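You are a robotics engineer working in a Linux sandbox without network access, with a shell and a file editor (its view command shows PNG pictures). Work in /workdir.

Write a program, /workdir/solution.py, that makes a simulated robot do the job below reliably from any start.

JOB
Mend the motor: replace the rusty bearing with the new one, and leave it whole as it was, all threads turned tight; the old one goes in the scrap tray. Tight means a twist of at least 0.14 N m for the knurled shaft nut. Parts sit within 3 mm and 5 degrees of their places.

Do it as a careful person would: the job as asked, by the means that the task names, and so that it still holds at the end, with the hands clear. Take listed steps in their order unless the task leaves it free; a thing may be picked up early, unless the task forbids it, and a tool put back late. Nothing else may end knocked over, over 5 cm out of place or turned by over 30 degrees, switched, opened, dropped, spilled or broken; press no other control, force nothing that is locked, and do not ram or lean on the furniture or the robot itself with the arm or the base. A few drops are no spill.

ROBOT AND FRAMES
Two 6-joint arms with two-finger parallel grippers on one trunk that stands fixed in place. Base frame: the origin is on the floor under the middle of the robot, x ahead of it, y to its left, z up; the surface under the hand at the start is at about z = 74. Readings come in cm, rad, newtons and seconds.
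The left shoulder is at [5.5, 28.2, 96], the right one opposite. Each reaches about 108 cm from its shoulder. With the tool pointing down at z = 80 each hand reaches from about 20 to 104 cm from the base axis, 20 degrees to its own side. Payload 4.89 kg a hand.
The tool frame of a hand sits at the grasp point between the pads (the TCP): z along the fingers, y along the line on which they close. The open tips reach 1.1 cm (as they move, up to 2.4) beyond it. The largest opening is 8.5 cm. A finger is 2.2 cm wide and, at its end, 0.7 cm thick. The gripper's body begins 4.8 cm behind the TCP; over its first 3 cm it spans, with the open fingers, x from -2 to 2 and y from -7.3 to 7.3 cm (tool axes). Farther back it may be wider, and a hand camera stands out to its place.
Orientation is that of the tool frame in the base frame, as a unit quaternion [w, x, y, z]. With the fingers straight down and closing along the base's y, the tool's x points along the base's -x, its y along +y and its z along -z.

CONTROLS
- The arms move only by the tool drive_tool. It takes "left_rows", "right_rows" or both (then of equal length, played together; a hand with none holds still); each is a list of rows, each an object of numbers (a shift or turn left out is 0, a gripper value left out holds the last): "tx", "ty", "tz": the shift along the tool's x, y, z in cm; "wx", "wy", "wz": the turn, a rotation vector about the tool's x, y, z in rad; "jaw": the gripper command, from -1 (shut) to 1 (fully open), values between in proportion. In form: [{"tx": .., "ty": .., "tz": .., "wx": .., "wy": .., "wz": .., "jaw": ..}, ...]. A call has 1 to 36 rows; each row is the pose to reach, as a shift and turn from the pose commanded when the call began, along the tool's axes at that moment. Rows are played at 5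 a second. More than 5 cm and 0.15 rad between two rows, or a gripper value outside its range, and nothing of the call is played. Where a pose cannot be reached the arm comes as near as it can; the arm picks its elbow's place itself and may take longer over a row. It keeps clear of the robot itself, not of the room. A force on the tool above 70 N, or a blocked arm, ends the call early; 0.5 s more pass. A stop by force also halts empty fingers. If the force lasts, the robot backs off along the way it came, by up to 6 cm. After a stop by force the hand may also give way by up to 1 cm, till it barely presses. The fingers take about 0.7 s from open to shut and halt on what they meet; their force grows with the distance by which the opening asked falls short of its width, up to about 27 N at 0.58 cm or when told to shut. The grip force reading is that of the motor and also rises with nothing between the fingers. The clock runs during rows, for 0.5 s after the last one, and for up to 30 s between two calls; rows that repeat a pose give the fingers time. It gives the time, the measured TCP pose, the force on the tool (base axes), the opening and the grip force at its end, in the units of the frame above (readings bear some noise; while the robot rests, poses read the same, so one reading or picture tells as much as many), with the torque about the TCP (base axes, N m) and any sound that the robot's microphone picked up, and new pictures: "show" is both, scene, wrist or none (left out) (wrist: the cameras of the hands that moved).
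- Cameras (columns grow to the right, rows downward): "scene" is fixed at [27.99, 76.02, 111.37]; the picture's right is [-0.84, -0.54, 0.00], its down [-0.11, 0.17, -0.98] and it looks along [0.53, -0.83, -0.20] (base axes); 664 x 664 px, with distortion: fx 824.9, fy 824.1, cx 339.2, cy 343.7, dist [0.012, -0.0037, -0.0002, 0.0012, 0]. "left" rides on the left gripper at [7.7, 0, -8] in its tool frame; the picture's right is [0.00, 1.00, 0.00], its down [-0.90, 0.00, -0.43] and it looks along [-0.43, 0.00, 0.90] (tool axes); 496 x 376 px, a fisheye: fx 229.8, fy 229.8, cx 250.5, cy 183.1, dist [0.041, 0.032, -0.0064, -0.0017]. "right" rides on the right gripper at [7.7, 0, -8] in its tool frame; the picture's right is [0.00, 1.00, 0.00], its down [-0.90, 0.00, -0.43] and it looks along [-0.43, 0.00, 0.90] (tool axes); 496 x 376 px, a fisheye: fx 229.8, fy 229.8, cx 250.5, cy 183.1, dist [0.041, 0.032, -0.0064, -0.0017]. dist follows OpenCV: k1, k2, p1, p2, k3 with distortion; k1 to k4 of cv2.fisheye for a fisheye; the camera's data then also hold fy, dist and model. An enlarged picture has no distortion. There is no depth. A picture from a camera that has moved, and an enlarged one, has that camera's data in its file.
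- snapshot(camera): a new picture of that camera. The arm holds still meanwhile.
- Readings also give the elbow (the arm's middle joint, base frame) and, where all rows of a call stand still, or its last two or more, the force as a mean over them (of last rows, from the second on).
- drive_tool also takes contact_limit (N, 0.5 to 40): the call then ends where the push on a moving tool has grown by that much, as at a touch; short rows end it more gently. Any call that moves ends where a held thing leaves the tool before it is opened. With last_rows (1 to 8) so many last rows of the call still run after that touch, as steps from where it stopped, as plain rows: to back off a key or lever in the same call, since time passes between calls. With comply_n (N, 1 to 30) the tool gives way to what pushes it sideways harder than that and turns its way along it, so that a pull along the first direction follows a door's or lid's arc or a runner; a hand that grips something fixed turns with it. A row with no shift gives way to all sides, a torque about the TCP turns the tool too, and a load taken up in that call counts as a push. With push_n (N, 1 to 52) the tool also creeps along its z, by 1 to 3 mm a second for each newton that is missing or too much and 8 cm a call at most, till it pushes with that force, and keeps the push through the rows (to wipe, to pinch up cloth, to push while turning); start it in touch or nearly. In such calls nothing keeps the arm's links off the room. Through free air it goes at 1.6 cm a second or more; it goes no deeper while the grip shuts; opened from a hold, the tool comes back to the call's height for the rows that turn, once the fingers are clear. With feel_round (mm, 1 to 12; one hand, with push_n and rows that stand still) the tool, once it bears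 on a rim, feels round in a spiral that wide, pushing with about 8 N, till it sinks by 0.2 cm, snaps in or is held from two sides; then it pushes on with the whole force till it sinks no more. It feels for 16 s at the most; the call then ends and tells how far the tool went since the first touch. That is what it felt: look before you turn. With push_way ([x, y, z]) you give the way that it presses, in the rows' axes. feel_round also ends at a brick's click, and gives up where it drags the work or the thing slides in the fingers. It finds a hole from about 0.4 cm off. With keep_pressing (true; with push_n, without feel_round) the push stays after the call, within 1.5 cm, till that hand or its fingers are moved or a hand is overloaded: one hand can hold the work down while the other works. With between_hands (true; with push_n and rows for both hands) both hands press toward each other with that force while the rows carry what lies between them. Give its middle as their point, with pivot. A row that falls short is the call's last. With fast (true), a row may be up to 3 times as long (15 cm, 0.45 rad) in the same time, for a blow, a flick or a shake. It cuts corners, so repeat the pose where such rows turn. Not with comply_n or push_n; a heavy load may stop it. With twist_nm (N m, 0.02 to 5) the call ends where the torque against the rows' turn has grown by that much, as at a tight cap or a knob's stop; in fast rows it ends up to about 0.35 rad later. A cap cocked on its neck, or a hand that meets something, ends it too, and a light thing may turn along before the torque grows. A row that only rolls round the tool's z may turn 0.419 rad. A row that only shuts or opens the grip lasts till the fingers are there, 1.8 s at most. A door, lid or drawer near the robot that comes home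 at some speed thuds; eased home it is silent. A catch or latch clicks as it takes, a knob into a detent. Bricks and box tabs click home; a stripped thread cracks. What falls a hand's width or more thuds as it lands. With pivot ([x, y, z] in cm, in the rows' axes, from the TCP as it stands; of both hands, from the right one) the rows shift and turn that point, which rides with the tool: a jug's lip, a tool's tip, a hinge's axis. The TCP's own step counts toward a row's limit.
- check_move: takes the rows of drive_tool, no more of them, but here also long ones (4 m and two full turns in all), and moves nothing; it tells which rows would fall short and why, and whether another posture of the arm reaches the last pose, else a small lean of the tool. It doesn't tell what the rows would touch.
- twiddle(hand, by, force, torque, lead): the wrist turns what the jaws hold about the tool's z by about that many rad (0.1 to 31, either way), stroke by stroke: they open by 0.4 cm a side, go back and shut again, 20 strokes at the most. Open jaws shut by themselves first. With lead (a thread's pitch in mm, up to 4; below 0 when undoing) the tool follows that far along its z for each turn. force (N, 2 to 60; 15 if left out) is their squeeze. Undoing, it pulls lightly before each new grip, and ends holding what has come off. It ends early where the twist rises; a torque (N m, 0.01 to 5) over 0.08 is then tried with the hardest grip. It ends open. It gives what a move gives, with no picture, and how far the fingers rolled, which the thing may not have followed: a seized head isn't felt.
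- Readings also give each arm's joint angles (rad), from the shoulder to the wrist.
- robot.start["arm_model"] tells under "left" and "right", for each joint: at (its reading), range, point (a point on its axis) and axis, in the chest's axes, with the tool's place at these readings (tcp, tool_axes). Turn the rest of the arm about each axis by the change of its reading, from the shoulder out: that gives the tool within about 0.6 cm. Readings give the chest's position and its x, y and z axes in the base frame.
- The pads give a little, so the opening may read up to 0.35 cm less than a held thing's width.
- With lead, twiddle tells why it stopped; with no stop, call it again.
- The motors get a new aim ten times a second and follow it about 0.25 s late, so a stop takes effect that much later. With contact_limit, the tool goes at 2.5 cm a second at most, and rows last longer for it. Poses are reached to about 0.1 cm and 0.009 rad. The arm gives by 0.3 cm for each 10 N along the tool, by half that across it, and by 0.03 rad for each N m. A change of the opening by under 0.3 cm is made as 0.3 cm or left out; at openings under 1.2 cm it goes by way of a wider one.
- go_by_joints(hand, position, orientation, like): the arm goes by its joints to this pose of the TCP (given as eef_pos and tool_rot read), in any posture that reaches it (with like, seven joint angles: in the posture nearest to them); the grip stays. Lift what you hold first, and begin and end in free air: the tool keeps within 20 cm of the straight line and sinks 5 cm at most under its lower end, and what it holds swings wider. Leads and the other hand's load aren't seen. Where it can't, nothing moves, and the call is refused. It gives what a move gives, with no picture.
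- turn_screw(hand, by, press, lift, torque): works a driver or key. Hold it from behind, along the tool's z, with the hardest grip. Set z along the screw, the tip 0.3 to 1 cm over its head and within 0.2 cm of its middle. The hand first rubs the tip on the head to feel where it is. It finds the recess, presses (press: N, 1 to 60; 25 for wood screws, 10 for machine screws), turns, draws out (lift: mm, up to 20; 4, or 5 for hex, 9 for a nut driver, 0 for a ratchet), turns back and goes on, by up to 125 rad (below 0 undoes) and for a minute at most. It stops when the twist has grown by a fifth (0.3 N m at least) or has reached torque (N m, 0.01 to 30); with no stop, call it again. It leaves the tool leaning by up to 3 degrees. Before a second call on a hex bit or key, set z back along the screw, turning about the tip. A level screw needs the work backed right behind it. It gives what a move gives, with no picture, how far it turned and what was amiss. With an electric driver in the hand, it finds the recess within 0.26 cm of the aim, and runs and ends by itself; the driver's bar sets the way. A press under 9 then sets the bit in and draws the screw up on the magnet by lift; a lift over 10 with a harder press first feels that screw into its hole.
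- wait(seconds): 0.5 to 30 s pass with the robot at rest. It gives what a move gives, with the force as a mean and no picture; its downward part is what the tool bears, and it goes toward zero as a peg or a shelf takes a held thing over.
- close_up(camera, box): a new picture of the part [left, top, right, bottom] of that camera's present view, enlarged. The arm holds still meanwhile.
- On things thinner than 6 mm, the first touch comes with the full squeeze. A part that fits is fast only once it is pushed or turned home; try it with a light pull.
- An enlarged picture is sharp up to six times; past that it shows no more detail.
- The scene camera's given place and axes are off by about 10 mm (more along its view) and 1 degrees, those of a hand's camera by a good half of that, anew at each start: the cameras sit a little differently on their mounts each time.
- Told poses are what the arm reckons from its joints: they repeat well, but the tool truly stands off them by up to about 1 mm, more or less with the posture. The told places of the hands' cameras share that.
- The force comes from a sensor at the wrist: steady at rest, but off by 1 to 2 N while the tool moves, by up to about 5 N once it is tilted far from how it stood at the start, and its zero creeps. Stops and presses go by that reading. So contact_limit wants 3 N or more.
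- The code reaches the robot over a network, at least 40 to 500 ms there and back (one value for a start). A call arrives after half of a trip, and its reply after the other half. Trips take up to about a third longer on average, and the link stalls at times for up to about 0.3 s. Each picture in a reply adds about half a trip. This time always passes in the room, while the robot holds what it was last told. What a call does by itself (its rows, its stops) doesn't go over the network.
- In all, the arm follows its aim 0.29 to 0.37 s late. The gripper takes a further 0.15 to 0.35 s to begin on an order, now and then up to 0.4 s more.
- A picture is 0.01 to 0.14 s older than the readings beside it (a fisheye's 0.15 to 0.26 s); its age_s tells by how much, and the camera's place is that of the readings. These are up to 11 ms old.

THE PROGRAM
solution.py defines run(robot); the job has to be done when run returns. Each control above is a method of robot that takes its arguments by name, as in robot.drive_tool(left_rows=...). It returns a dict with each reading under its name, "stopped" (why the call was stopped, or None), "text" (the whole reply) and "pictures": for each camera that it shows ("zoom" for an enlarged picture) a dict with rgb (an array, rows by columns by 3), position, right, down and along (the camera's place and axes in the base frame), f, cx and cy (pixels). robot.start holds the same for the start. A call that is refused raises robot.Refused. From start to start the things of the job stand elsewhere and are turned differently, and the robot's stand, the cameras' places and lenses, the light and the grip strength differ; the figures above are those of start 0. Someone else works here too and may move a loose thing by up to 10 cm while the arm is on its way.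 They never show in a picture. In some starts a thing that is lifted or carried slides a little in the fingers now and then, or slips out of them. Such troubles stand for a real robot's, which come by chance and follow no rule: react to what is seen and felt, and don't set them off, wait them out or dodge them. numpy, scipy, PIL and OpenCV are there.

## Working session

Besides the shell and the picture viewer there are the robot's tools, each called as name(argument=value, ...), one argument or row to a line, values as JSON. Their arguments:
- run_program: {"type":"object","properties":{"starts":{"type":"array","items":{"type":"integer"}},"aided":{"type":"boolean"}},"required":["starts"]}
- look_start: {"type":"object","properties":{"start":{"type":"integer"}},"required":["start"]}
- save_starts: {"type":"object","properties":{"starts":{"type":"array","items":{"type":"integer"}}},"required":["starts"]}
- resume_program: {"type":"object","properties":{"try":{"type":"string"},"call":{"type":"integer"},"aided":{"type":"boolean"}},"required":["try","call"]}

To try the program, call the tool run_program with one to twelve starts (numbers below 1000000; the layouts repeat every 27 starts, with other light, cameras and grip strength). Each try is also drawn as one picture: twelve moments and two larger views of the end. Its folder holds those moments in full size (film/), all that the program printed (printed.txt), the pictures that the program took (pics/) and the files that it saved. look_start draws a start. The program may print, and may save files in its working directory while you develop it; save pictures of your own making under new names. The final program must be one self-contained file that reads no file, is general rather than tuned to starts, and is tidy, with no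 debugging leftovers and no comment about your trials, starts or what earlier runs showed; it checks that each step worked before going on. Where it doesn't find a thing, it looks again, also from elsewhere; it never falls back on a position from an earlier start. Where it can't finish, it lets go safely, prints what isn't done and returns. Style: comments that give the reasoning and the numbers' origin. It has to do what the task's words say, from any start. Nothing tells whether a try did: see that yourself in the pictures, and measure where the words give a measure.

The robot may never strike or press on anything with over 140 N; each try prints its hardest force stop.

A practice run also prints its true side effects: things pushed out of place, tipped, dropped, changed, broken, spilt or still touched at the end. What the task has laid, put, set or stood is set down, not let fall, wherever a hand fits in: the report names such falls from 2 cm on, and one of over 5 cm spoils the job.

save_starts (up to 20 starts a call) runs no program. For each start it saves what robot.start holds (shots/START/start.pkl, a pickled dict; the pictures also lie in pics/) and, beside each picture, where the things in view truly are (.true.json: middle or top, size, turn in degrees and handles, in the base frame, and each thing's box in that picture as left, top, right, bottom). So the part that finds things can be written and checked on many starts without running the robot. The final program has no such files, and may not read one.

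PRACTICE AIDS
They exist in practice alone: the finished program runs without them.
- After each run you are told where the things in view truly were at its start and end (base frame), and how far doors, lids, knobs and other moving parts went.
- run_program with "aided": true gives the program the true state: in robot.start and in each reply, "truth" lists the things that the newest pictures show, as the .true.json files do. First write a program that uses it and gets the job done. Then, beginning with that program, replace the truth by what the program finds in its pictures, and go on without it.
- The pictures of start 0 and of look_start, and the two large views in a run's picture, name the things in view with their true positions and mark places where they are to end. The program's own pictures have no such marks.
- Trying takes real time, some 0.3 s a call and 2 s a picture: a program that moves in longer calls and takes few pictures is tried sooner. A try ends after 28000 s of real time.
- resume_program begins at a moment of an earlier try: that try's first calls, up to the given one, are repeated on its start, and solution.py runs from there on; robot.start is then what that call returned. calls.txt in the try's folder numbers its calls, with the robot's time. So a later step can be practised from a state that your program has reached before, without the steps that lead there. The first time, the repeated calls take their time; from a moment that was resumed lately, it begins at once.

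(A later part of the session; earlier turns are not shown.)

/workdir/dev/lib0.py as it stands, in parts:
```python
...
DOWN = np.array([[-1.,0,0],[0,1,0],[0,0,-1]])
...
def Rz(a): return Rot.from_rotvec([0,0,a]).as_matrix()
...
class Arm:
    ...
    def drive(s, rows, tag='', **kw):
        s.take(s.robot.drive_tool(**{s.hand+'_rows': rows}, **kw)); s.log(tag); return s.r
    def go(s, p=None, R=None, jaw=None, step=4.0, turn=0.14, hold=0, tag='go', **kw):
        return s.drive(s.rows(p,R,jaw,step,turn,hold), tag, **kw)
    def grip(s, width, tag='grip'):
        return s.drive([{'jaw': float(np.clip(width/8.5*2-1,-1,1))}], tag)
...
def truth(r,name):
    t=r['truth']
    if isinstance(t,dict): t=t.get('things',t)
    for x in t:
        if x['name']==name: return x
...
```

resume_program(
  try="runs/009_start21",
  call=189,
  aided=true,
)

```text
start 21: the program crashed; ended at 544 s after 63 calls; force stops 0; side effects: mend nut is still touched; picture: runs/010_start21/film.png
truly, at the start (base frame, cm): new bearing middle [70.1, 7.9, 74.5], turned -167.0 degrees; motor bell middle [80.5, 7.5, 80.0], turned -90.0 degrees; long propeller middle [80.5, 7.5, 82.4], turned -90.0 degrees; knurled shaft nut middle [80.5, 7.5, 83.7], turned -90.0 degrees; spinner cap middle [80.5, 7.5, 85.6], turned -90.0 degrees; mend scrap top [80.2, -11.8, 74.4], turned 154.0 degrees; scrap tray middle [80.2, -11.8, 75.4], turned 154.0 degrees; round cell middle [64.5, -46.5, 78.1], turned 90.0 degrees; round cell middle [69.5, -46.5, 78.1], turned 90.0 degrees; motor leaflet middle [100.8, 7.9, 88.2], turned -90.0 degrees
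truly, at the end (base frame, cm): motor bell middle [80.5, 7.5, 80.0], turned -91.0 degrees; long propeller middle [80.5, 7.5, 82.4], turned -91.0 degrees; knurled shaft nut middle [80.5, 7.5, 83.9], turned -113.0 degrees; spinner cap middle [70.1, 20.1, 75.1], turned -90.0 degrees; rusty bearing middle [80.2, -11.7, 74.9], turned -90.0 degrees; mend scrap top [80.2, -11.8, 74.4], turned 154.0 degrees; motor leaflet middle [100.8, 7.9, 88.2], turned -90.0 degrees; scrap tray middle [80.2, -11.8, 75.4], turned 154.0 degrees; round cell middle [64.5, -46.5, 78.1], turned 90.0 degrees; round cell middle [69.5, -46.5, 78.1], turned 90.0 degrees; round cell middle [64.5, -51.5, 78.1], turned 90.0 degrees; round cell middle [69.5, -51.5, 78.1], turned 90.0 degrees; round cell middle [64.5, -56.5, 78.1], turned 90.0 degrees; cell holder middle [67.0, -54.0, 75.1], turned -90.0 degrees; round cell middle [69.5, -56.5, 78.1], turned 90.0 degrees; round cell middle [64.5, -61.5, 78.1], turned 90.0 degrees
] w=3.87 gf=0.1 stop=None
[527.9] grip p=[80.46  7.54 85.97] rv=[ 0.    -0.009  1.564] f=[ 0.1 -0.3  0. ] t=[0.03 0.05 0.02] w=2.75 gf=37.4 stop=None
[530.1] roll p=[80.5   7.42 85.92] rv=[-0.002 -0.002 -1.574] f=[ 0.9 -2.2  0.3] t=[-0.23  0.09  0.02] w=2.75 gf=37.5 stop=None
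[531.4] grip p=[80.5   7.49 86.02] rv=[ 0.007  0.004 -1.574] f=[0.2 0.1 0.1] t=[-0.03  0.05 -0.01] w=3.87 gf=0.1 stop=None
   nut [80.5, 7.5, 83.9] 67.0 0 prop -91.0
real 10.541775941848755
[533.8] roll p=[80.45  7.52 85.99] rv=[ 0.004 -0.004  1.569] f=[ 0.1 -0.4  0. ] t=[ 0.05  0.04 -0.01] w=3.87 gf=0.0 stop=None
[534.6] go p=[80.55  7.52 85.99] rv=[-0.002  0.002  1.568] f=[ 0.2 -0.1  0. ] t=[ 0.    0.04 -0.01] w=3.87 gf=0.0 stop=None
[535.9] grip p=[80.5   7.52 86.  ] rv=[-0.002  0.002  1.568] f=[-1.7  0.1  0.7] t=[ 0.    0.09 -0.01] w=2.75 gf=37.9 stop=None
[538.5] roll p=[80.51  7.4  85.94] rv=[-0.002 -0.002 -1.574] f=[-0.3 -3.2  0.2] t=[ 0.04 -0.02  0.01] w=2.75 gf=38.1 stop=None
[539.8] grip p=[80.5   7.52 85.95] rv=[-0.002 -0.002 -1.574] f=[ 0.2 -0.1 -0.1] t=[ 0.03  0.04 -0.01] w=3.87 gf=0.1 stop=None
real 9.283385753631592
[542.1] roll p=[80.5  7.5 86. ] rv=[-0.004  0.002  1.568] f=[-0.1 -0.5 -0.3] t=[ 0.04  0.   -0.01] w=3.87 gf=0.1 stop=None
[543.0] go p=[80.5  7.5 85.9] rv=[-0.002  0.     1.568] f=[ 0.   0.  -0.1] t=[-0.03  0.04  0.  ] w=3.87 gf=0.0 stop=None
[544.2] grip p=[80.5   7.5  85.91] rv=[ 0.004 -0.007  1.568] f=[-0.1  0.3  0.4] t=[0.   0.05 0.02] w=2.75 gf=37.5 stop=None
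Traceback (most recent call last):
  File "solution.py", line 87, in run
    r=roll(3.14,0.41 if k<10 else 0.06,twist_nm=0.1)
  File "solution.py", line 79, in roll
    n=int(np.ceil(abs(a)/step)); return L.drive([{'wz':a*(i+1)/n} for i in range(n)],'roll',**kw)
                                        ~~~~~~~^^^^^^^^^^^^^^^^^^^^^^^^^^^^^^^^^^^^^^^^^^^^^^^^^^
  File "solution.py", line 35, in drive
    s.take(s.robot.drive_tool(**{s.hand+'_rows': rows}, **kw)); s.log(tag); return s.r
           ~~~~~~~~~~~~~~~~~~^^^^^^^^^^^^^^^^^^^^^^^^^^^^^^^^
Refused: the rows must be a list of 1 to 36 entries
```

```bash
cd /workdir; sed -n 186,191p runs/009_start21/calls.txt; cut -c1-190 runs/010_start21/printed.txt | awk 'NR<26 || NR>62'; grep -E "^\([0-9]" runs/009_start21/printed.txt | cut -c1-150 | head -6
```

```text
186 447.3 s drive_tool
187 449.0 s drive_tool
188 452.2 s drive_tool
189 452.3 s snapshot
190 452.4 s check_move
191 452.4 s check_move
[453.6] grip p=[80.51  7.46 86.57] rv=[0.002 0.006 0.   ] f=[ 0.2 -0.3  0.3] t=[0.02 0.04 0.  ] w=3.96 gf=0.1 stop=None
   nut [80.5, 7.5, 84.5] -98.0 0 prop -91.0
[455.1] roll p=[80.53  7.48 86.51] rv=[0.004 0.002 1.568] f=[ 0.2 -0.4  0. ] t=[0.03 0.04 0.02] w=3.96 gf=0.1 stop=None
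[456.0] go p=[80.52  7.49 86.63] rv=[-0.002 -0.004  1.564] f=[0.  0.  0.1] t=[-0.01  0.01  0.  ] w=3.96 gf=0.1 stop=None
[457.2] grip p=[80.49  7.47 86.54] rv=[-0.002 -0.004  1.564] f=[-1.   0.   0.1] t=[0.02 0.08 0.01] w=2.97 gf=37.5 stop=None
[458.1] press p=[80.49  7.47 86.54] rv=[-0.002 -0.004  1.564] f=[-0.9 -0.1  0.1] t=[0.04 0.1  0.02] w=2.97 gf=37.8 stop=None
[460.4] roll p=[80.5   7.42 86.47] rv=[-0.002 -0.002 -1.574] f=[ 0.6 -0.7 -0.1] t=[0.04 0.11 0.02] w=2.97 gf=38.1 stop=None
[461.7] grip p=[80.5   7.42 86.47] rv=[-0.002 -0.002 -1.574] f=[ 0.4 -0.1  0.2] t=[ 0.    0.07 -0.01] w=3.96 gf=0.1 stop=None
   nut [80.5, 7.5, 84.4] 82.0 0 prop -91.0
real 9.975002527236938
[464.1] roll p=[80.49  7.43 86.49] rv=[-0.002 -0.009  1.574] f=[-0.3  0.   0.1] t=[-0.02 -0.02  0.02] w=3.96 gf=0.2 stop=None
[464.9] go p=[80.51  7.56 86.47] rv=[-0.002  0.004  1.562] f=[ 0.3 -0.4  0.2] t=[0.05 0.06 0.01] w=3.96 gf=0.1 stop=None
[466.2] grip p=[80.51  7.57 86.48] rv=[-0.002  0.004  1.564] f=[ 0.  -0.4  0.3] t=[0.03 0.05 0.02] w=2.97 gf=38.1 stop=None
[467.0] press p=[80.51  7.57 86.48] rv=[-0.002  0.004  1.564] f=[ 0.  -0.4  2.7] t=[0.04 0.06 0.02] w=2.97 gf=37.3 stop=None
[469.4] roll p=[80.51  7.42 86.4 ] rv=[-0.007 -0.002 -1.579] f=[ 1.3 -5.3  2.9] t=[0.   0.05 0.03] w=2.97 gf=38.0 stop=None
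[470.9] grip p=[80.5   7.41 86.4 ] rv=[-0.009 -0.002 -1.588] f=[ 0.2  0.  -0.3] t=[-0.01  0.03 -0.01] w=3.96 gf=0.0 stop=None
real 10.90394926071167
[473.3] roll p=[80.49  7.56 86.32] rv=[-0.004  0.007  1.564] f=[-0.1 -0.1  0.3] t=[-0.01  0.02  0.  ] w=3.96 gf=0.0 stop=None
[474.2] go p=[80.48  7.53 86.45] rv=[ 0.004 -0.002  1.574] f=[-0.1  0.1  0.1] t=[-0.03  0.02  0.  ] w=3.96 gf=0.2 stop=None
[475.6] grip p=[80.5   7.51 86.45] rv=[0.004 0.    1.574] f=[-2.9 -0.1  0.2] t=[0.02 0.09 0.01] w=2.97 gf=37.4 stop=None
[477.9] roll p=[80.5   7.42 86.38] rv=[ 0.002  0.002 -1.574] f=[-0.2 -3.2  0. ] t=[0.01 0.05 0.05] w=2.97 gf=38.5 stop=None
[479.1] grip p=[80.53  7.51 86.46] rv=[-0.     0.002 -1.574] f=[ 0.4 -0.1  0. ] t=[0.   0.06 0.02] w=3.92 gf=0.1 stop=None
   nut [80.5, 7.5, 84.3] 80.0 0 prop -91.0
real 10.244648456573486
[481.5] roll p=[80.52  7.5  86.46] rv=[0.002 0.002 1.574] f=[ 0.3 -0.2 -0.1] t=[ 0.02  0.07 -0.02] w=3.92 gf=0.1 stop=None
real 10.541775941848755
[533.8] roll p=[80.45  7.52 85.99] rv=[ 0.004 -0.004  1.569] f=[ 0.1 -0.4  0. ] t=[ 0.05  0.04 -0.01] w=3.87 gf=0.0 stop=None
[534.6] go p=[80.55  7.52 85.99] rv=[-0.002  0.002  1.568] f=[ 0.2 -0.1  0. ] t=[ 0.    0.04 -0.01] w=3.87 gf=0.0 stop=None
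[535.9] grip p=[80.5   7.52 86.  ] rv=[-0.002  0.002  1.568] f=[-1.7  0.1  0.7] t=[ 0.    0.09 -0.01] w=2.75 gf=37.9 stop=None
[538.5] roll p=[80.51  7.4  85.94] rv=[-0.002 -0.002 -1.574] f=[-0.3 -3.2  0.2] t=[ 0.04 -0.02  0.01] w=2.75 gf=38.1 stop=None
[539.8] grip p=[80.5   7.52 85.95] rv=[-0.002 -0.002 -1.574] f=[ 0.2 -0.1 -0.1] t=[ 0.03  0.04 -0.01] w=3.87 gf=0.1 stop=None
real 9.283385753631592
[542.1] roll p=[80.5  7.5 86. ] rv=[-0.004  0.002  1.568] f=[-0.1 -0.5 -0.3] t=[ 0.04  0.   -0.01] w=3.87 gf=0.1 stop=None
[543.0] go p=[80.5  7.5 85.9] rv=[-0.002  0.     1.568] f=[ 0.   0.  -0.1] t=[-0.03  0.04  0.  ] w=3.87 gf=0.0 stop=None
[544.2] grip p=[80.5   7.5  85.91] rv=[ 0.004 -0.007  1.568] f=[-0.1  0.3  0.4] t=[0.   0.05 0.02] w=2.75 gf=37.5 stop=None
Traceback (most recent call last):
  File "solution.py", line 87, in run
    r=roll(3.14,0.41 if k<10 else 0.06,twist_nm=0.1)
  File "solution.py", line 79, in roll
    n=int(np.ceil(abs(a)/step)); return L.drive([{'wz':a*(i+1)/n} for i in range(n)],'roll',**kw)
                                        ~~~~~~~^^^^^^^^^^^^^^^^^^^^^^^^^^^^^^^^^^^^^^^^^^^^^^^^^^
  File "solution.py", line 35, in drive
    s.take(s.robot.drive_tool(**{s.hand+'_rows': rows}, **kw)); s.log(tag); return s.r
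           ~~~~~~~~~~~~~~~~~~^^^^^^^^^^^^^^^^^^^^^^^^^^^^^^^^
Refused: the rows must be a list of 1 to 36 entries
(85.5, -27.5) 76.5 left hand would fall short: row 1 (row 1: joint 3 at its end (1 is at the shoulder); short by 19.4 cm and 0.0 rad; no clear posture
(85.5, -27.5) 92 left hand would fall short: row 1 (row 1: joint 3 at its end (1 is at the shoulder); short by 20.7 cm and 0.0 rad; no clear posture r
(90, -27.5) 76.5 left hand would fall short: row 1 (row 1: joint 3 at its end (1 is at the shoulder); short by 22.4 cm and 0.0 rad; no clear posture r
(90, -27.5) 92 left hand would fall short: row 1 (row 1: joint 3 at its end (1 is at the shoulder); short by 23.4 cm and 0.0 rad; no clear posture rea
(80, -35) 76.5 left hand would fall short: row 1 (row 1: joint 3 at its end (1 is at the shoulder); short by 22.8 cm and 0.0 rad; no clear posture rea
(80, -35) 92 left hand would fall short: row 1 (row 1: joint 3 at its end (1 is at the shoulder); short by 24.5 cm and 0.0 rad; no clear posture reach
```

```bash
cd /workdir; tail -3 runs/010_start21/calls.txt; cat dev/lib0.py - > solution.py <<'E'
import time
def run(robot):
    L=Arm(robot,'left')
    M=np.array([80.5,7.5,0])
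    Z=np.array([0,0,1.])
    def nut():
        r=robot.snapshot(camera='left'); t=truth(r,'knurled shaft nut'); p=truth(r,'long propeller'); print('   nut',t['centre'],t['yaw'],t['tilt'],'prop',p['yaw'])
    z=85.9
    def roll(a,step,**kw):
        n=int(np.ceil(abs(a)/step)); return L.drive([{'wz':a*(i+1)/n} for i in range(n)],'roll',**kw)
    for k in range(6):
        if k>0:
            roll(-3.14,0.41)
            L.go(M+Z*z,Rz(1.57)@DOWN)
            L.grip(0)
        r=roll(1.57,0.05,twist_nm=0.1)
        if r['stopped']: break
        r=roll(1.57,0.05,twist_nm=0.1)
        if r['stopped']: break
        L.grip(3.9)
        nut()
        z-=0.0625
    print(r['text'])
    nut()
    for i in range(24):
        L.drive([{'wz':0.04},{'wz':0.04},{'wz':0.04}],'more'); 
        if i%4==3: nut()
E
```

```text
249 542.1 s drive_tool
250 543.0 s drive_tool
251 544.2 s drive_tool
```

resume_program(
  try="runs/010_start21",
  call=251,
  aided=true,
)

```text
start 21: the program ran to its end; ended at 609 s after 40 calls; force stops 0; side effects: mend nut is still touched; picture: runs/011_start21/film.png
truly, at the start (base frame, cm): new bearing middle [70.1, 7.9, 74.5], turned -167.0 degrees; motor bell middle [80.5, 7.5, 80.0], turned -90.0 degrees; long propeller middle [80.5, 7.5, 82.4], turned -90.0 degrees; knurled shaft nut middle [80.5, 7.5, 83.7], turned -90.0 degrees; spinner cap middle [80.5, 7.5, 85.6], turned -90.0 degrees; mend scrap top [80.2, -11.8, 74.4], turned 154.0 degrees; scrap tray middle [80.2, -11.8, 75.4], turned 154.0 degrees; round cell middle [64.5, -46.5, 78.1], turned 90.0 degrees; round cell middle [69.5, -46.5, 78.1], turned 90.0 degrees; motor leaflet middle [100.8, 7.9, 88.2], turned -90.0 degrees
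truly, at the end (base frame, cm): motor bell middle [80.5, 7.5, 80.0], turned -91.0 degrees; long propeller middle [80.5, 7.5, 82.4], turned -91.0 degrees; knurled shaft nut middle [80.5, 7.5, 83.7], turned -97.0 degrees; spinner cap middle [70.1, 20.1, 75.1], turned -90.0 degrees; rusty bearing middle [80.2, -11.7, 74.9], turned -90.0 degrees; mend scrap top [80.2, -11.8, 74.4], turned 154.0 degrees; motor leaflet middle [100.8, 7.9, 88.2], turned -90.0 degrees; scrap tray middle [80.2, -11.8, 75.4], turned 154.0 degrees; round cell middle [64.5, -46.5, 78.1], turned 90.0 degrees; round cell middle [69.5, -46.5, 78.1], turned 90.0 degrees; round cell middle [64.5, -51.5, 78.1], turned 90.0 degrees; round cell middle [69.5, -51.5, 78.1], turned 90.0 degrees; round cell middle [64.5, -56.5, 78.1], turned 90.0 degrees; cell holder middle [67.0, -54.0, 75.1], turned -90.0 degrees; round cell middle [69.5, -56.5, 78.1], turned 90.0 degrees; round cell middle [64.5, -61.5, 78.1], turned 90.0 degrees
3 stop=None
[585.9] more p=[80.52  7.45 85.79] rv=[-0.002 -0.002 -1.263] f=[-0.1  0.   0.2] t=[-0.05  0.01  0.23] w=2.75 gf=38.0 stop=None
[587.2] more p=[80.52  7.45 85.79] rv=[-0.002 -0.002 -1.304] f=[ 0.2 -0.1  0.3] t=[-0.02  0.05  0.21] w=2.75 gf=37.7 stop=None
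   nut [80.5, 7.5, 83.7] -97.0 0 prop -91.0
[588.5] more p=[80.52  7.45 85.79] rv=[-0.002  0.    -1.335] f=[-0.6  0.   0.7] t=[-0.01 -0.06  0.51] w=2.79 gf=37.9 stop=None
[589.8] more p=[80.52  7.46 85.79] rv=[-0.002  0.    -1.371] f=[-0.9  0.   0.9] t=[0.04 0.04 0.6 ] w=2.84 gf=37.4 stop=None
[591.0] more p=[80.52  7.46 85.78] rv=[-0.002  0.002 -1.412] f=[-0.4 -0.2  0.2] t=[0.   0.01 0.55] w=2.88 gf=38.0 stop=None
[592.3] more p=[80.52  7.47 85.78] rv=[-0.002  0.002 -1.455] f=[0.  0.3 0.2] t=[-0.07  0.03  0.51] w=2.88 gf=37.6 stop=None
   nut [80.5, 7.5, 83.7] -98.0 0 prop -91.0
[593.6] more p=[80.5   7.49 85.77] rv=[ 0.002 -0.004 -1.501] f=[ 0.2 -0.1  0.2] t=[-0.05 -0.01  0.45] w=2.93 gf=37.9 stop=None
[594.9] more p=[80.51  7.49 85.76] rv=[ 0.    -0.002 -1.54 ] f=[ 0.9 -0.8  0.1] t=[-0.01  0.17  0.4 ] w=2.97 gf=37.7 stop=None
[596.1] more p=[80.51  7.5  85.76] rv=[-0.002 -0.002 -1.579] f=[0.1 0.  0. ] t=[-0.01 -0.02  0.37] w=2.97 gf=37.7 stop=None
[597.4] more p=[80.51  7.5  85.75] rv=[-0.    -0.002 -1.623] f=[ 0.5 -0.1  0. ] t=[-0.02  0.05  0.31] w=2.99 gf=37.7 stop=None
   nut [80.5, 7.5, 83.7] -98.0 0 prop -91.0
[598.8] more p=[80.51  7.49 85.76] rv=[ 0.002 -0.004 -1.66 ] f=[ 0.1 -0.1 -0.1] t=[0.   0.02 0.23] w=2.99 gf=37.5 stop=None
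[600.0] more p=[80.51  7.49 85.76] rv=[-0.    -0.002 -1.7  ] f=[0.4 0.  0.3] t=[-0.02  0.08  0.21] w=2.99 gf=38.2 stop=None
[601.2] more p=[80.51  7.49 85.76] rv=[-0.    -0.002 -1.745] f=[-0.2  0.1  0.3] t=[-0.03 -0.07  0.21] w=2.99 gf=37.6 stop=None
[602.5] more p=[80.51  7.48 85.76] rv=[-0.002 -0.005 -1.789] f=[ 0.1 -0.3  0.1] t=[-0.04  0.06  0.09] w=2.97 gf=38.1 stop=None
   nut [80.5, 7.5, 83.7] -98.0 0 prop -91.0
[604.7] more p=[80.52  7.5  85.76] rv=[-0.    -0.002 -1.829] f=[-1.   0.6  0.5] t=[-0.01 -0.14  0.05] w=2.97 gf=37.6 stop=None
[606.8] more p=[80.5   7.45 85.76] rv=[-0.    -0.002 -1.872] f=[-0.8 -0.3 -0.3] t=[ 0.04 -0.04 -0.01] w=2.97 gf=37.6 stop=None
[608.0] more p=[80.51  7.45 85.78] rv=[-0.    -0.002 -1.913] f=[-0.5 -0.2 -0.1] t=[ 0.01  0.01 -0.04] w=2.93 gf=37.7 stop=None
[609.3] more p=[80.51  7.46 85.8 ] rv=[-0.002 -0.002 -1.951] f=[-0.6  0.   0. ] t=[ 0.02  0.02 -0.07] w=2.88 gf=38.3 stop=None
   nut [80.5, 7.5, 83.7] -97.0 0 prop -91.0
```

```bash
cd /workdir; cut -c1-150 runs/011_start21/printed.txt | grep -vE "^(right|chest|left_(j|e))"
```

```text
[551.3] roll p=[80.57  7.46 85.86] rv=[ 0.002 -0.002  0.   ] f=[ 0.1 -0.1  0.2] t=[-0.01  0.03  0.03] w=2.75 gf=37.4 stop=None
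[558.3] roll p=[80.47  7.42 85.82] rv=[ 0.002 -0.002 -1.568] f=[ 0.4 -4.  -0.1] t=[-0.13  0.03  0.02] w=2.75 gf=37.8 stop=None
[559.7] grip p=[80.51  7.51 85.86] rv=[ 0.002 -0.002 -1.571] f=[ 0.  -0.1  0.1] t=[-0.02  0.03  0.01] w=3.87 gf=0.1 stop=None
   nut [80.5, 7.5, 83.8] 68.0 0 prop -91.0
[562.1] roll p=[80.49  7.5  85.88] rv=[ 0.002 -0.002  1.574] f=[-0.2 -0.2 -0.2] t=[ 0.01 -0.01  0.  ] w=3.87 gf=0.1 stop=None
[562.9] go p=[80.51  7.49 85.86] rv=[ 0.002 -0.002  1.569] f=[ 0.1 -0.1  0.1] t=[0.   0.02 0.01] w=3.87 gf=0.0 stop=None
[564.2] grip p=[80.51  7.48 85.87] rv=[ 0.002 -0.002  1.569] f=[ 0.3 -0.5  0.3] t=[ 0.04  0.04 -0.01] w=2.75 gf=37.8 stop=None
[572.0] roll p=[80.55  7.46 85.84] rv=[ 0.    -0.002  0.   ] f=[-0.1 -0.3  0.1] t=[0.   0.03 0.02] w=2.75 gf=37.2 stop=None
[577.0] roll p=[80.53  7.45 85.8 ] rv=[-0.002 -0.002 -0.997] f=[ 0.3 -0.8  0.1] t=[ 0.04  0.04 -0.13] w=2.75 gf=38.1 stop=stopped in row 22 (left hand
clock: 577.0
left_tool_rot: [0.001, 0.478, 0.878, -0.001]
left_ft_force: [0.3, -0.8, 0.1]
left_torque: [0.04, 0.04, -0.13]
left_gripper_width: 2.75
left_gripper_force: 38.1
left joints allow a turn about the tool's z of: [2.269, -3.665]
stopped in row 22 (left hand): the torque grew by the amount asked; the commanded pose is now the measured one
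   nut [80.5, 7.5, 83.7] -79.0 0 prop -91.0
[578.3] more p=[80.53  7.45 85.8 ] rv=[ 0.    -0.002 -1.027] f=[ 0.1 -0.4  0.1] t=[0.02 0.03 0.14] w=2.75 gf=37.7 stop=None
[579.6] more p=[80.53  7.45 85.79] rv=[ 0.     0.    -1.068] f=[ 0.2 -0.1  0.4] t=[0.   0.07 0.14] w=2.75 gf=37.6 stop=None
[580.8] more p=[80.53  7.45 85.79] rv=[ 0.     0.    -1.106] f=[ 0.1 -0.1  0.3] t=[-0.01  0.04  0.18] w=2.75 gf=37.6 stop=None
[582.1] more p=[80.53  7.45 85.79] rv=[ 0.     0.    -1.148] f=[ 0.  -0.1  0.2] t=[-0.02  0.03  0.17] w=2.75 gf=37.7 stop=None
   nut [80.5, 7.5, 83.7] -88.0 0 prop -91.0
[583.4] more p=[80.52  7.45 85.79] rv=[ 0.    -0.002 -1.184] f=[ 0.1 -0.4  0. ] t=[0.03 0.02 0.19] w=2.75 gf=37.8 stop=None
[584.7] more p=[80.52  7.45 85.79] rv=[-0.002 -0.002 -1.223] f=[-0.3  0.   0.1] t=[0.   0.   0.19] w=2.75 gf=37.3 stop=None
[585.9] more p=[80.52  7.45 85.79] rv=[-0.002 -0.002 -1.263] f=[-0.1  0.   0.2] t=[-0.05  0.01  0.23] w=2.75 gf=38.0 stop=None
[587.2] more p=[80.52  7.45 85.79] rv=[-0.002 -0.002 -1.304] f=[ 0.2 -0.1  0.3] t=[-0.02  0.05  0.21] w=2.75 gf=37.7 stop=None
   nut [80.5, 7.5, 83.7] -97.0 0 prop -91.0
[588.5] more p=[80.52  7.45 85.79] rv=[-0.002  0.    -1.335] f=[-0.6  0.   0.7] t=[-0.01 -0.06  0.51] w=2.79 gf=37.9 stop=None
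[589.8] more p=[80.52  7.46 85.79] rv=[-0.002  0.    -1.371] f=[-0.9  0.   0.9] t=[0.04 0.04 0.6 ] w=2.84 gf=37.4 stop=None
[591.0] more p=[80.52  7.46 85.78] rv=[-0.002  0.002 -1.412] f=[-0.4 -0.2  0.2] t=[0.   0.01 0.55] w=2.88 gf=38.0 stop=None
[592.3] more p=[80.52  7.47 85.78] rv=[-0.002  0.002 -1.455] f=[0.  0.3 0.2] t=[-0.07  0.03  0.51] w=2.88 gf=37.6 stop=None
   nut [80.5, 7.5, 83.7] -98.0 0 prop -91.0
[593.6] more p=[80.5   7.49 85.77] rv=[ 0.002 -0.004 -1.501] f=[ 0.2 -0.1  0.2] t=[-0.05 -0.01  0.45] w=2.93 gf=37.9 stop=None
[594.9] more p=[80.51  7.49 85.76] rv=[ 0.    -0.002 -1.54 ] f=[ 0.9 -0.8  0.1] t=[-0.01  0.17  0.4 ] w=2.97 gf=37.7 stop=None
[596.1] more p=[80.51  7.5  85.76] rv=[-0.002 -0.002 -1.579] f=[0.1 0.  0. ] t=[-0.01 -0.02  0.37] w=2.97 gf=37.7 stop=None
[597.4] more p=[80.51  7.5  85.75] rv=[-0.    -0.002 -1.623] f=[ 0.5 -0.1  0. ] t=[-0.02  0.05  0.31] w=2.99 gf=37.7 stop=None
   nut [80.5, 7.5, 83.7] -98.0 0 prop -91.0
[598.8] more p=[80.51  7.49 85.76] rv=[ 0.002 -0.004 -1.66 ] f=[ 0.1 -0.1 -0.1] t=[0.   0.02 0.23] w=2.99 gf=37.5 stop=None
[600.0] more p=[80.51  7.49 85.76] rv=[-0.    -0.002 -1.7  ] f=[0.4 0.  0.3] t=[-0.02  0.08  0.21] w=2.99 gf=38.2 stop=None
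[601.2] more p=[80.51  7.49 85.76] rv=[-0.    -0.002 -1.745] f=[-0.2  0.1  0.3] t=[-0.03 -0.07  0.21] w=2.99 gf=37.6 stop=None
[602.5] more p=[80.51  7.48 85.76] rv=[-0.002 -0.005 -1.789] f=[ 0.1 -0.3  0.1] t=[-0.04  0.06  0.09] w=2.97 gf=38.1 stop=None
   nut [80.5, 7.5, 83.7] -98.0 0 prop -91.0
[604.7] more p=[80.52  7.5  85.76] rv=[-0.    -0.002 -1.829] f=[-1.   0.6  0.5] t=[-0.01 -0.14  0.05] w=2.97 gf=37.6 stop=None
[606.8] more p=[80.5   7.45 85.76] rv=[-0.    -0.002 -1.872] f=[-0.8 -0.3 -0.3] t=[ 0.04 -0.04 -0.01] w=2.97 gf=37.6 stop=None
[608.0] more p=[80.51  7.45 85.78] rv=[-0.    -0.002 -1.913] f=[-0.5 -0.2 -0.1] t=[ 0.01  0.01 -0.04] w=2.93 gf=37.7 stop=None
[609.3] more p=[80.51  7.46 85.8 ] rv=[-0.002 -0.002 -1.951] f=[-0.6  0.   0. ] t=[ 0.02  0.02 -0.07] w=2.88 gf=38.3 stop=None
   nut [80.5, 7.5, 83.7] -97.0 0 prop -91.0
```

```bash
cd /workdir; df -h . | tail -1; cat > dev/lib1.py <<'E'
import numpy as np, cv2, pickle
from scipy.spatial.transform import Rotation as Rot
DOWN = np.array([[-1.,0,0],[0,1,0],[0,0,-1]])
Z=np.array([0,0,1.])
def quatR(q): return Rot.from_quat([q[1],q[2],q[3],q[0]]).as_matrix()
def Rz(a): return Rot.from_rotvec([0,0,a]).as_matrix()
def Y(a): return Rz(a)@DOWN
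def J(width): return float(np.clip(width/8.5*2-1,-1,1))
def tip(w): return 1.1+np.sqrt(5.75**2-(3.7-(8.5-w)/2)**2)-4.4
def project(pic, P):
    P=np.atleast_2d(P)-pic['position']
    c=np.c_[P@pic['right'],P@pic['down'],P@pic['along']]
    if pic.get('model')=='fisheye':
        r=np.hypot(c[:,0],c[:,1]); th=np.arctan2(r,c[:,2]); k=pic['dist']
        td=th*(1+k[0]*th**2+k[1]*th**4+k[2]*th**6+k[3]*th**8)
        xy=c[:,:2]*(td/np.maximum(r,1e-9))[:,None]
    else: xy=c[:,:2]/c[:,2:]
    return xy*[pic['f'],pic.get('fy',pic['f'])]+[pic['cx'],pic['cy']]
SAVED=[]
class Arm:
    def __init__(s, robot, hand):
        s.robot, s.hand = robot, hand
        s.take(robot.start); s.cp, s.cR = s.p.copy(), s.R.copy()
        pic=robot.start['pictures'][hand]; s.pic0=dict(pic)
        s.cam_p=s.R.T@(pic['position']-s.p); s.cam_R=s.R.T@np.c_[pic['right'],pic['down'],pic['along']]
    def take(s, r):
        s.r = r; h = s.hand
        s.p = np.array(r[h+'_eef_pos'], float); s.R = quatR(r[h+'_tool_rot'])
        s.f = np.array(r[h+'_ft_force']); s.t = np.array(r[h+'_torque']); s.w = r[h+'_gripper_width']
        return r
    def log(s, tag=''):
        r=s.r
        rv=Rot.from_matrix(s.R@s.cR.T).as_rotvec()
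        print(f"[{r['clock']:.1f}] {s.hand[0]} {tag} p={s.p.round(2)} e={(s.p-s.cp).round(2)} er={rv.round(3)} f={s.f} tz={s.t[2]} w={s.w} gf={r[s.hand+'_gripper_force']} {str(r['stopped'] or '')[:150]}")
        extra=[l for l in r['text'].split('\n') if not l.startswith(('clock','left_','right_','chest','pictures','left joints','right joints','stopped in'))]
        if extra: print('     ', ' | '.join(extra)[:700])
    def go(s, p=None, R=None, jaw=None, step=4.0, turn=0.14, hold=0, tag='go', **kw):
        p = s.cp if p is None else np.array(p, float); R = s.cR if R is None else R
        d = s.cR.T @ (p - s.cp); w = Rot.from_matrix(s.cR.T @ R).as_rotvec()
        n = int(min(36-hold,max(1, np.ceil(np.linalg.norm(d)/step), np.ceil(np.linalg.norm(w)/turn))))
        rows=[]
        for i in list(range(1,n+1))+[n]*hold:
            row=dict(zip(['tx','ty','tz','wx','wy','wz'], map(float, np.r_[d, w]*i/n)))
            if jaw is not None: row['jaw']=float(jaw)
            rows.append(row)
        r=s.take(s.robot.drive_tool(**{s.hand+'_rows': rows}, **kw))
        if r['stopped'] or 'push_n' in kw:
            if "row's line" in str(r['stopped']):
                u=p-s.cp; k=np.clip((s.p-s.cp)@u/max(u@u,1e-9),0,1); s.cp=s.cp+k*u; s.cR=s.cR@Rot.from_rotvec(k*w).as_matrix()
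            else: s.cp,s.cR=s.p.copy(),s.R.copy()
        else: s.cp,s.cR=p.copy(),R.copy()
        s.log(tag); return r
    def grip(s, width, tag='grip'):
        r=s.take(s.robot.drive_tool(**{s.hand+'_rows': [{'jaw':J(width)}]})); s.log(tag); return r
    def roll(s,a,step,**kw):
        n=int(np.ceil(abs(a)/step)); r=s.take(s.robot.drive_tool(**{s.hand+'_rows':[{'wz':a*(i+1)/n} for i in range(n)]},**kw))
        if r['stopped']: s.cp,s.cR=s.p.copy(),s.R.copy()
        else: s.cR=s.cR@Rz(a)
        s.log('roll'); return r
    def save(s,tag,r,pic):
        d={k:v for k,v in pic.items() if k!='rgb'}; d['png']=cv2.imencode('.png',pic['rgb'])[1]
        SAVED.append(dict(tag=tag,hand=s.hand,pic=d,p=s.p,R=s.R,w=s.w,truth=r.get('truth'),cam_p=s.cam_p,cam_R=s.cam_R))
    def snap(s,tag):
        r=s.robot.snapshot(camera=s.hand); s.save(tag,r,r['pictures'][s.hand]); return r
    def zoom(s,tag,P,size):
        pic=dict(s.pic0); pic['position']=s.p+s.R@s.cam_p; pic['right'],pic['down'],pic['along']=(s.R@s.cam_R).T
        u,v=project(pic,P)[0]; half=max(42,size/np.linalg.norm(P-pic['position'])*235)
        u=np.clip(u,half,496-half); v=np.clip(v,half,376-half)
        r=s.robot.close_up(camera=s.hand, box=[int(u-half),int(v-half),int(u+half),int(v+half)])
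        s.save(tag,r,r['pictures']['zoom']); return r
E
cat dev/lib1.py - > solution.py <<'E'
import time
NAMES=dict(cap='spinner cap',nut='knurled shaft nut',prop='long propeller',bell='motor bell',old='rusty bearing',new='new bearing',tray='scrap tray')
GZ=dict(cap=2.55,nut=2.8,prop=2.6,bell=3.3,old=2.55,new=2.55)
SEAT=dict(cap=84.5,nut=83.0,prop=81.8,bell=78.2,old=80.2,new=80.2)
W=dict(cap=2.2,nut=3.0,prop=2.6,bell=5.5,old=2.8,new=2.8)
def run(robot):
    t0=time.time()
    try: job(robot)
    finally:
        pickle.dump(SAVED,open('views.pkl','wb')); print('real',time.time()-t0)
def job(robot):
    L=Arm(robot,'left'); Rr=Arm(robot,'right')
    known={}
    def note(r):
        for t in r.get('truth',[]):
            for k,n in NAMES.items():
                if t['name']==n:
                    if k in known and k not in held and np.linalg.norm(np.array(known[k]['centre'])-t['centre'])>0.3: print('   MOVED',k,known[k]['centre'],known[k]['yaw'],'->',t['centre'],t['yaw'],t['tilt'])
                    known[k]=t
    held=set()
    note(robot.start)
    Rr.go([70,-18,104],DOWN,hold=1); note(Rr.snap('over'))
    Rr.go([58,-35,104],DOWN)
    L.go([70,24,104],DOWN,hold=1); note(L.snap('over'))
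    M=np.r_[known['bell']['centre'][:2],0]
    rng=np.random.default_rng(int(robot.start['left_eef_pos'][0]*100))
    L.go(M+[-6,0,97],DOWN,hold=1); note(L.zoom('cal',M+Z*83,5))
    L.go(M+Z*89.5,DOWN,hold=1); L.zoom('cal',M+Z*83,4)
    for a in (1.57,-1.57):
        L.go(M+Z*89.5,Y(a),hold=1,turn=0.4) if a>0 else (L.roll(3.14,0.4),L.go(hold=1)); L.zoom('cal',M+Z*83,4)
    L.roll(-1.57,0.4)
    spot=dict(cap=M+[-7,13,0],nut=M+[0,15,0],prop=M+[-3,33,0],bell=M+[-9,21,0],old=M+[-9,5,0])
    yaw=dict(prop=-np.pi/2)
    def inhand(k,tag):
        r=L.zoom(tag+'_'+k,L.p-Z*(GZ[k]-{'bell':3.0,'cap':1.2}.get(k,1.0)),W[k]/2+1.2); note(r)
        t=known[k]; c=np.array(t['centre']); print('   INHAND',k,tag,(np.r_[c[:2],t['foot_top_z'][0]+GZ[k]]-L.p).round(2),t['yaw'],t['tilt'])
    def lift_off(k):
        R=Y(yaw.get(k,0))
        if k!='nut':
            L.go(M+Z*90,R,jaw=J(W[k]+2),hold=1); note(L.zoom('seat_'+k,M+Z*(SEAT[k]+1.5),4))
            L.go(M+Z*(SEAT[k]+GZ[k]),R,step=1.5)
            L.grip(0)
        held.add(k)
        L.go(M+Z*(86.3+GZ[k]),step=0.5,hold=1); inhand(k,'off')
    def park(k):
        R=Y(yaw.get(k,0)); s=spot[k]
        L.go(s+Z*(86.3+GZ[k]),R)
        L.go(s+Z*(74.5+GZ[k]),R,hold=1); inhand(k,'low')
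        L.go(s+Z*(73.5+GZ[k]),step=0.1,contact_limit=3,tag='set')
        L.grip(W[k]+2); held.discard(k); known.pop(k)
        L.go(s+Z*89,R,hold=1); note(L.zoom('parked_'+k,s+Z*75,5 if k!='prop' else 11))
    def fetch(k):
        R=Y(yaw.get(k,0))
        for i in range(3):
            c=np.r_[known[k]['centre'][:2],0]
            if np.hypot(c[0]-6,c[1]-42)>89: print('out of reach'); return False
            L.go(c+Z*89,R,jaw=J(W[k]+2),hold=1); note(L.snap('wide_'+k))
            if np.linalg.norm(c[:2]-known[k]['centre'][:2])>0.5: continue
            L.go(c+Z*82,R,hold=1); note(L.zoom('lying_'+k,c+Z*75,W[k]/2+2))
            c=np.r_[known[k]['centre'][:2],0]
            L.go(c+Z*(74+GZ[k]),R,step=1.5); L.grip(0); held.add(k)
            L.go(c+Z*(86.3+GZ[k]),R)
            if L.w>W[k]*0.8: return True
            held.discard(k); note(L.snap('lost_'+k))
    def mount(k):
        R=Y(yaw.get(k,0))
        L.go(M+Z*(86.3+GZ[k]),R,hold=1); inhand(k,'on')
        off=np.r_[rng.normal(0,0.08,2),0]; print('   off',off)
        L.go(M+off+Z*((85.7 if k!='bell' else 82.7)+GZ[k]),R,step=0.5)
        L.go(push_n=20 if k=='cap' else 8,feel_round=4,hold=3,tag='feel')
        print('   seat error',L.p[2]-SEAT[k]-GZ[k]); inhand(k,'seated')
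        L.grip(W[k]+1.5); held.discard(k); known.pop(k)
        if k!='nut':
            L.go(M+Z*90,R,step=2,hold=1); note(L.zoom('done_'+k,M+Z*(SEAT[k]+1.5),4)); print('   DONE',k,known.get(k))
    lift_off('cap'); park('cap')
    L.go(M+Z*90,DOWN,jaw=J(4.2),hold=1); note(L.zoom('seat_nut',M+Z*84.5,4))
    z=85.8
    L.go(M+Z*z,DOWN,step=1.5); L.roll(1.96,0.41)
    for i in range(10):
        L.grip(0); L.roll(-3.927,0.41); z+=0.078
        if i==9: break
        L.grip(4.2); L.roll(3.927,0.41); L.go(M+Z*z)
    lift_off('nut'); L.roll(1.96,0.41); park('nut')
    for k in ('prop','bell','old'): lift_off(k); park(k)
    for k in ('new','bell','prop','nut'):
        if not fetch(k):
            if k=='new' and fetch('old'): k='old'
            else: return
        mount(k)
    if fetch('cap') if False else False: pass
    z=86.55; L.go(M+Z*z,DOWN); L.roll(-1.96,0.41)
    for i in range(9):
        L.grip(0); L.roll(3.927,0.41); z-=0.078
        L.grip(4.2); L.roll(-3.927,0.41); L.go(M+Z*z)
    L.grip(0)
    for i in range(40):
        L.roll(0.2 if abs(L.t[2])<0.09 else 0.05,0.05)
        if L.t[2]>0.3: break
    L.grip(4.2); L.go(M+Z*90,step=2); L.go(M+Z*90,DOWN,turn=0.4,hold=1); note(L.zoom('done_nut',M+Z*84.5,4))
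    if fetch('cap'): mount('cap')
E
```

```text
/dev/vda        252G  1.6G   80G   2% /
```

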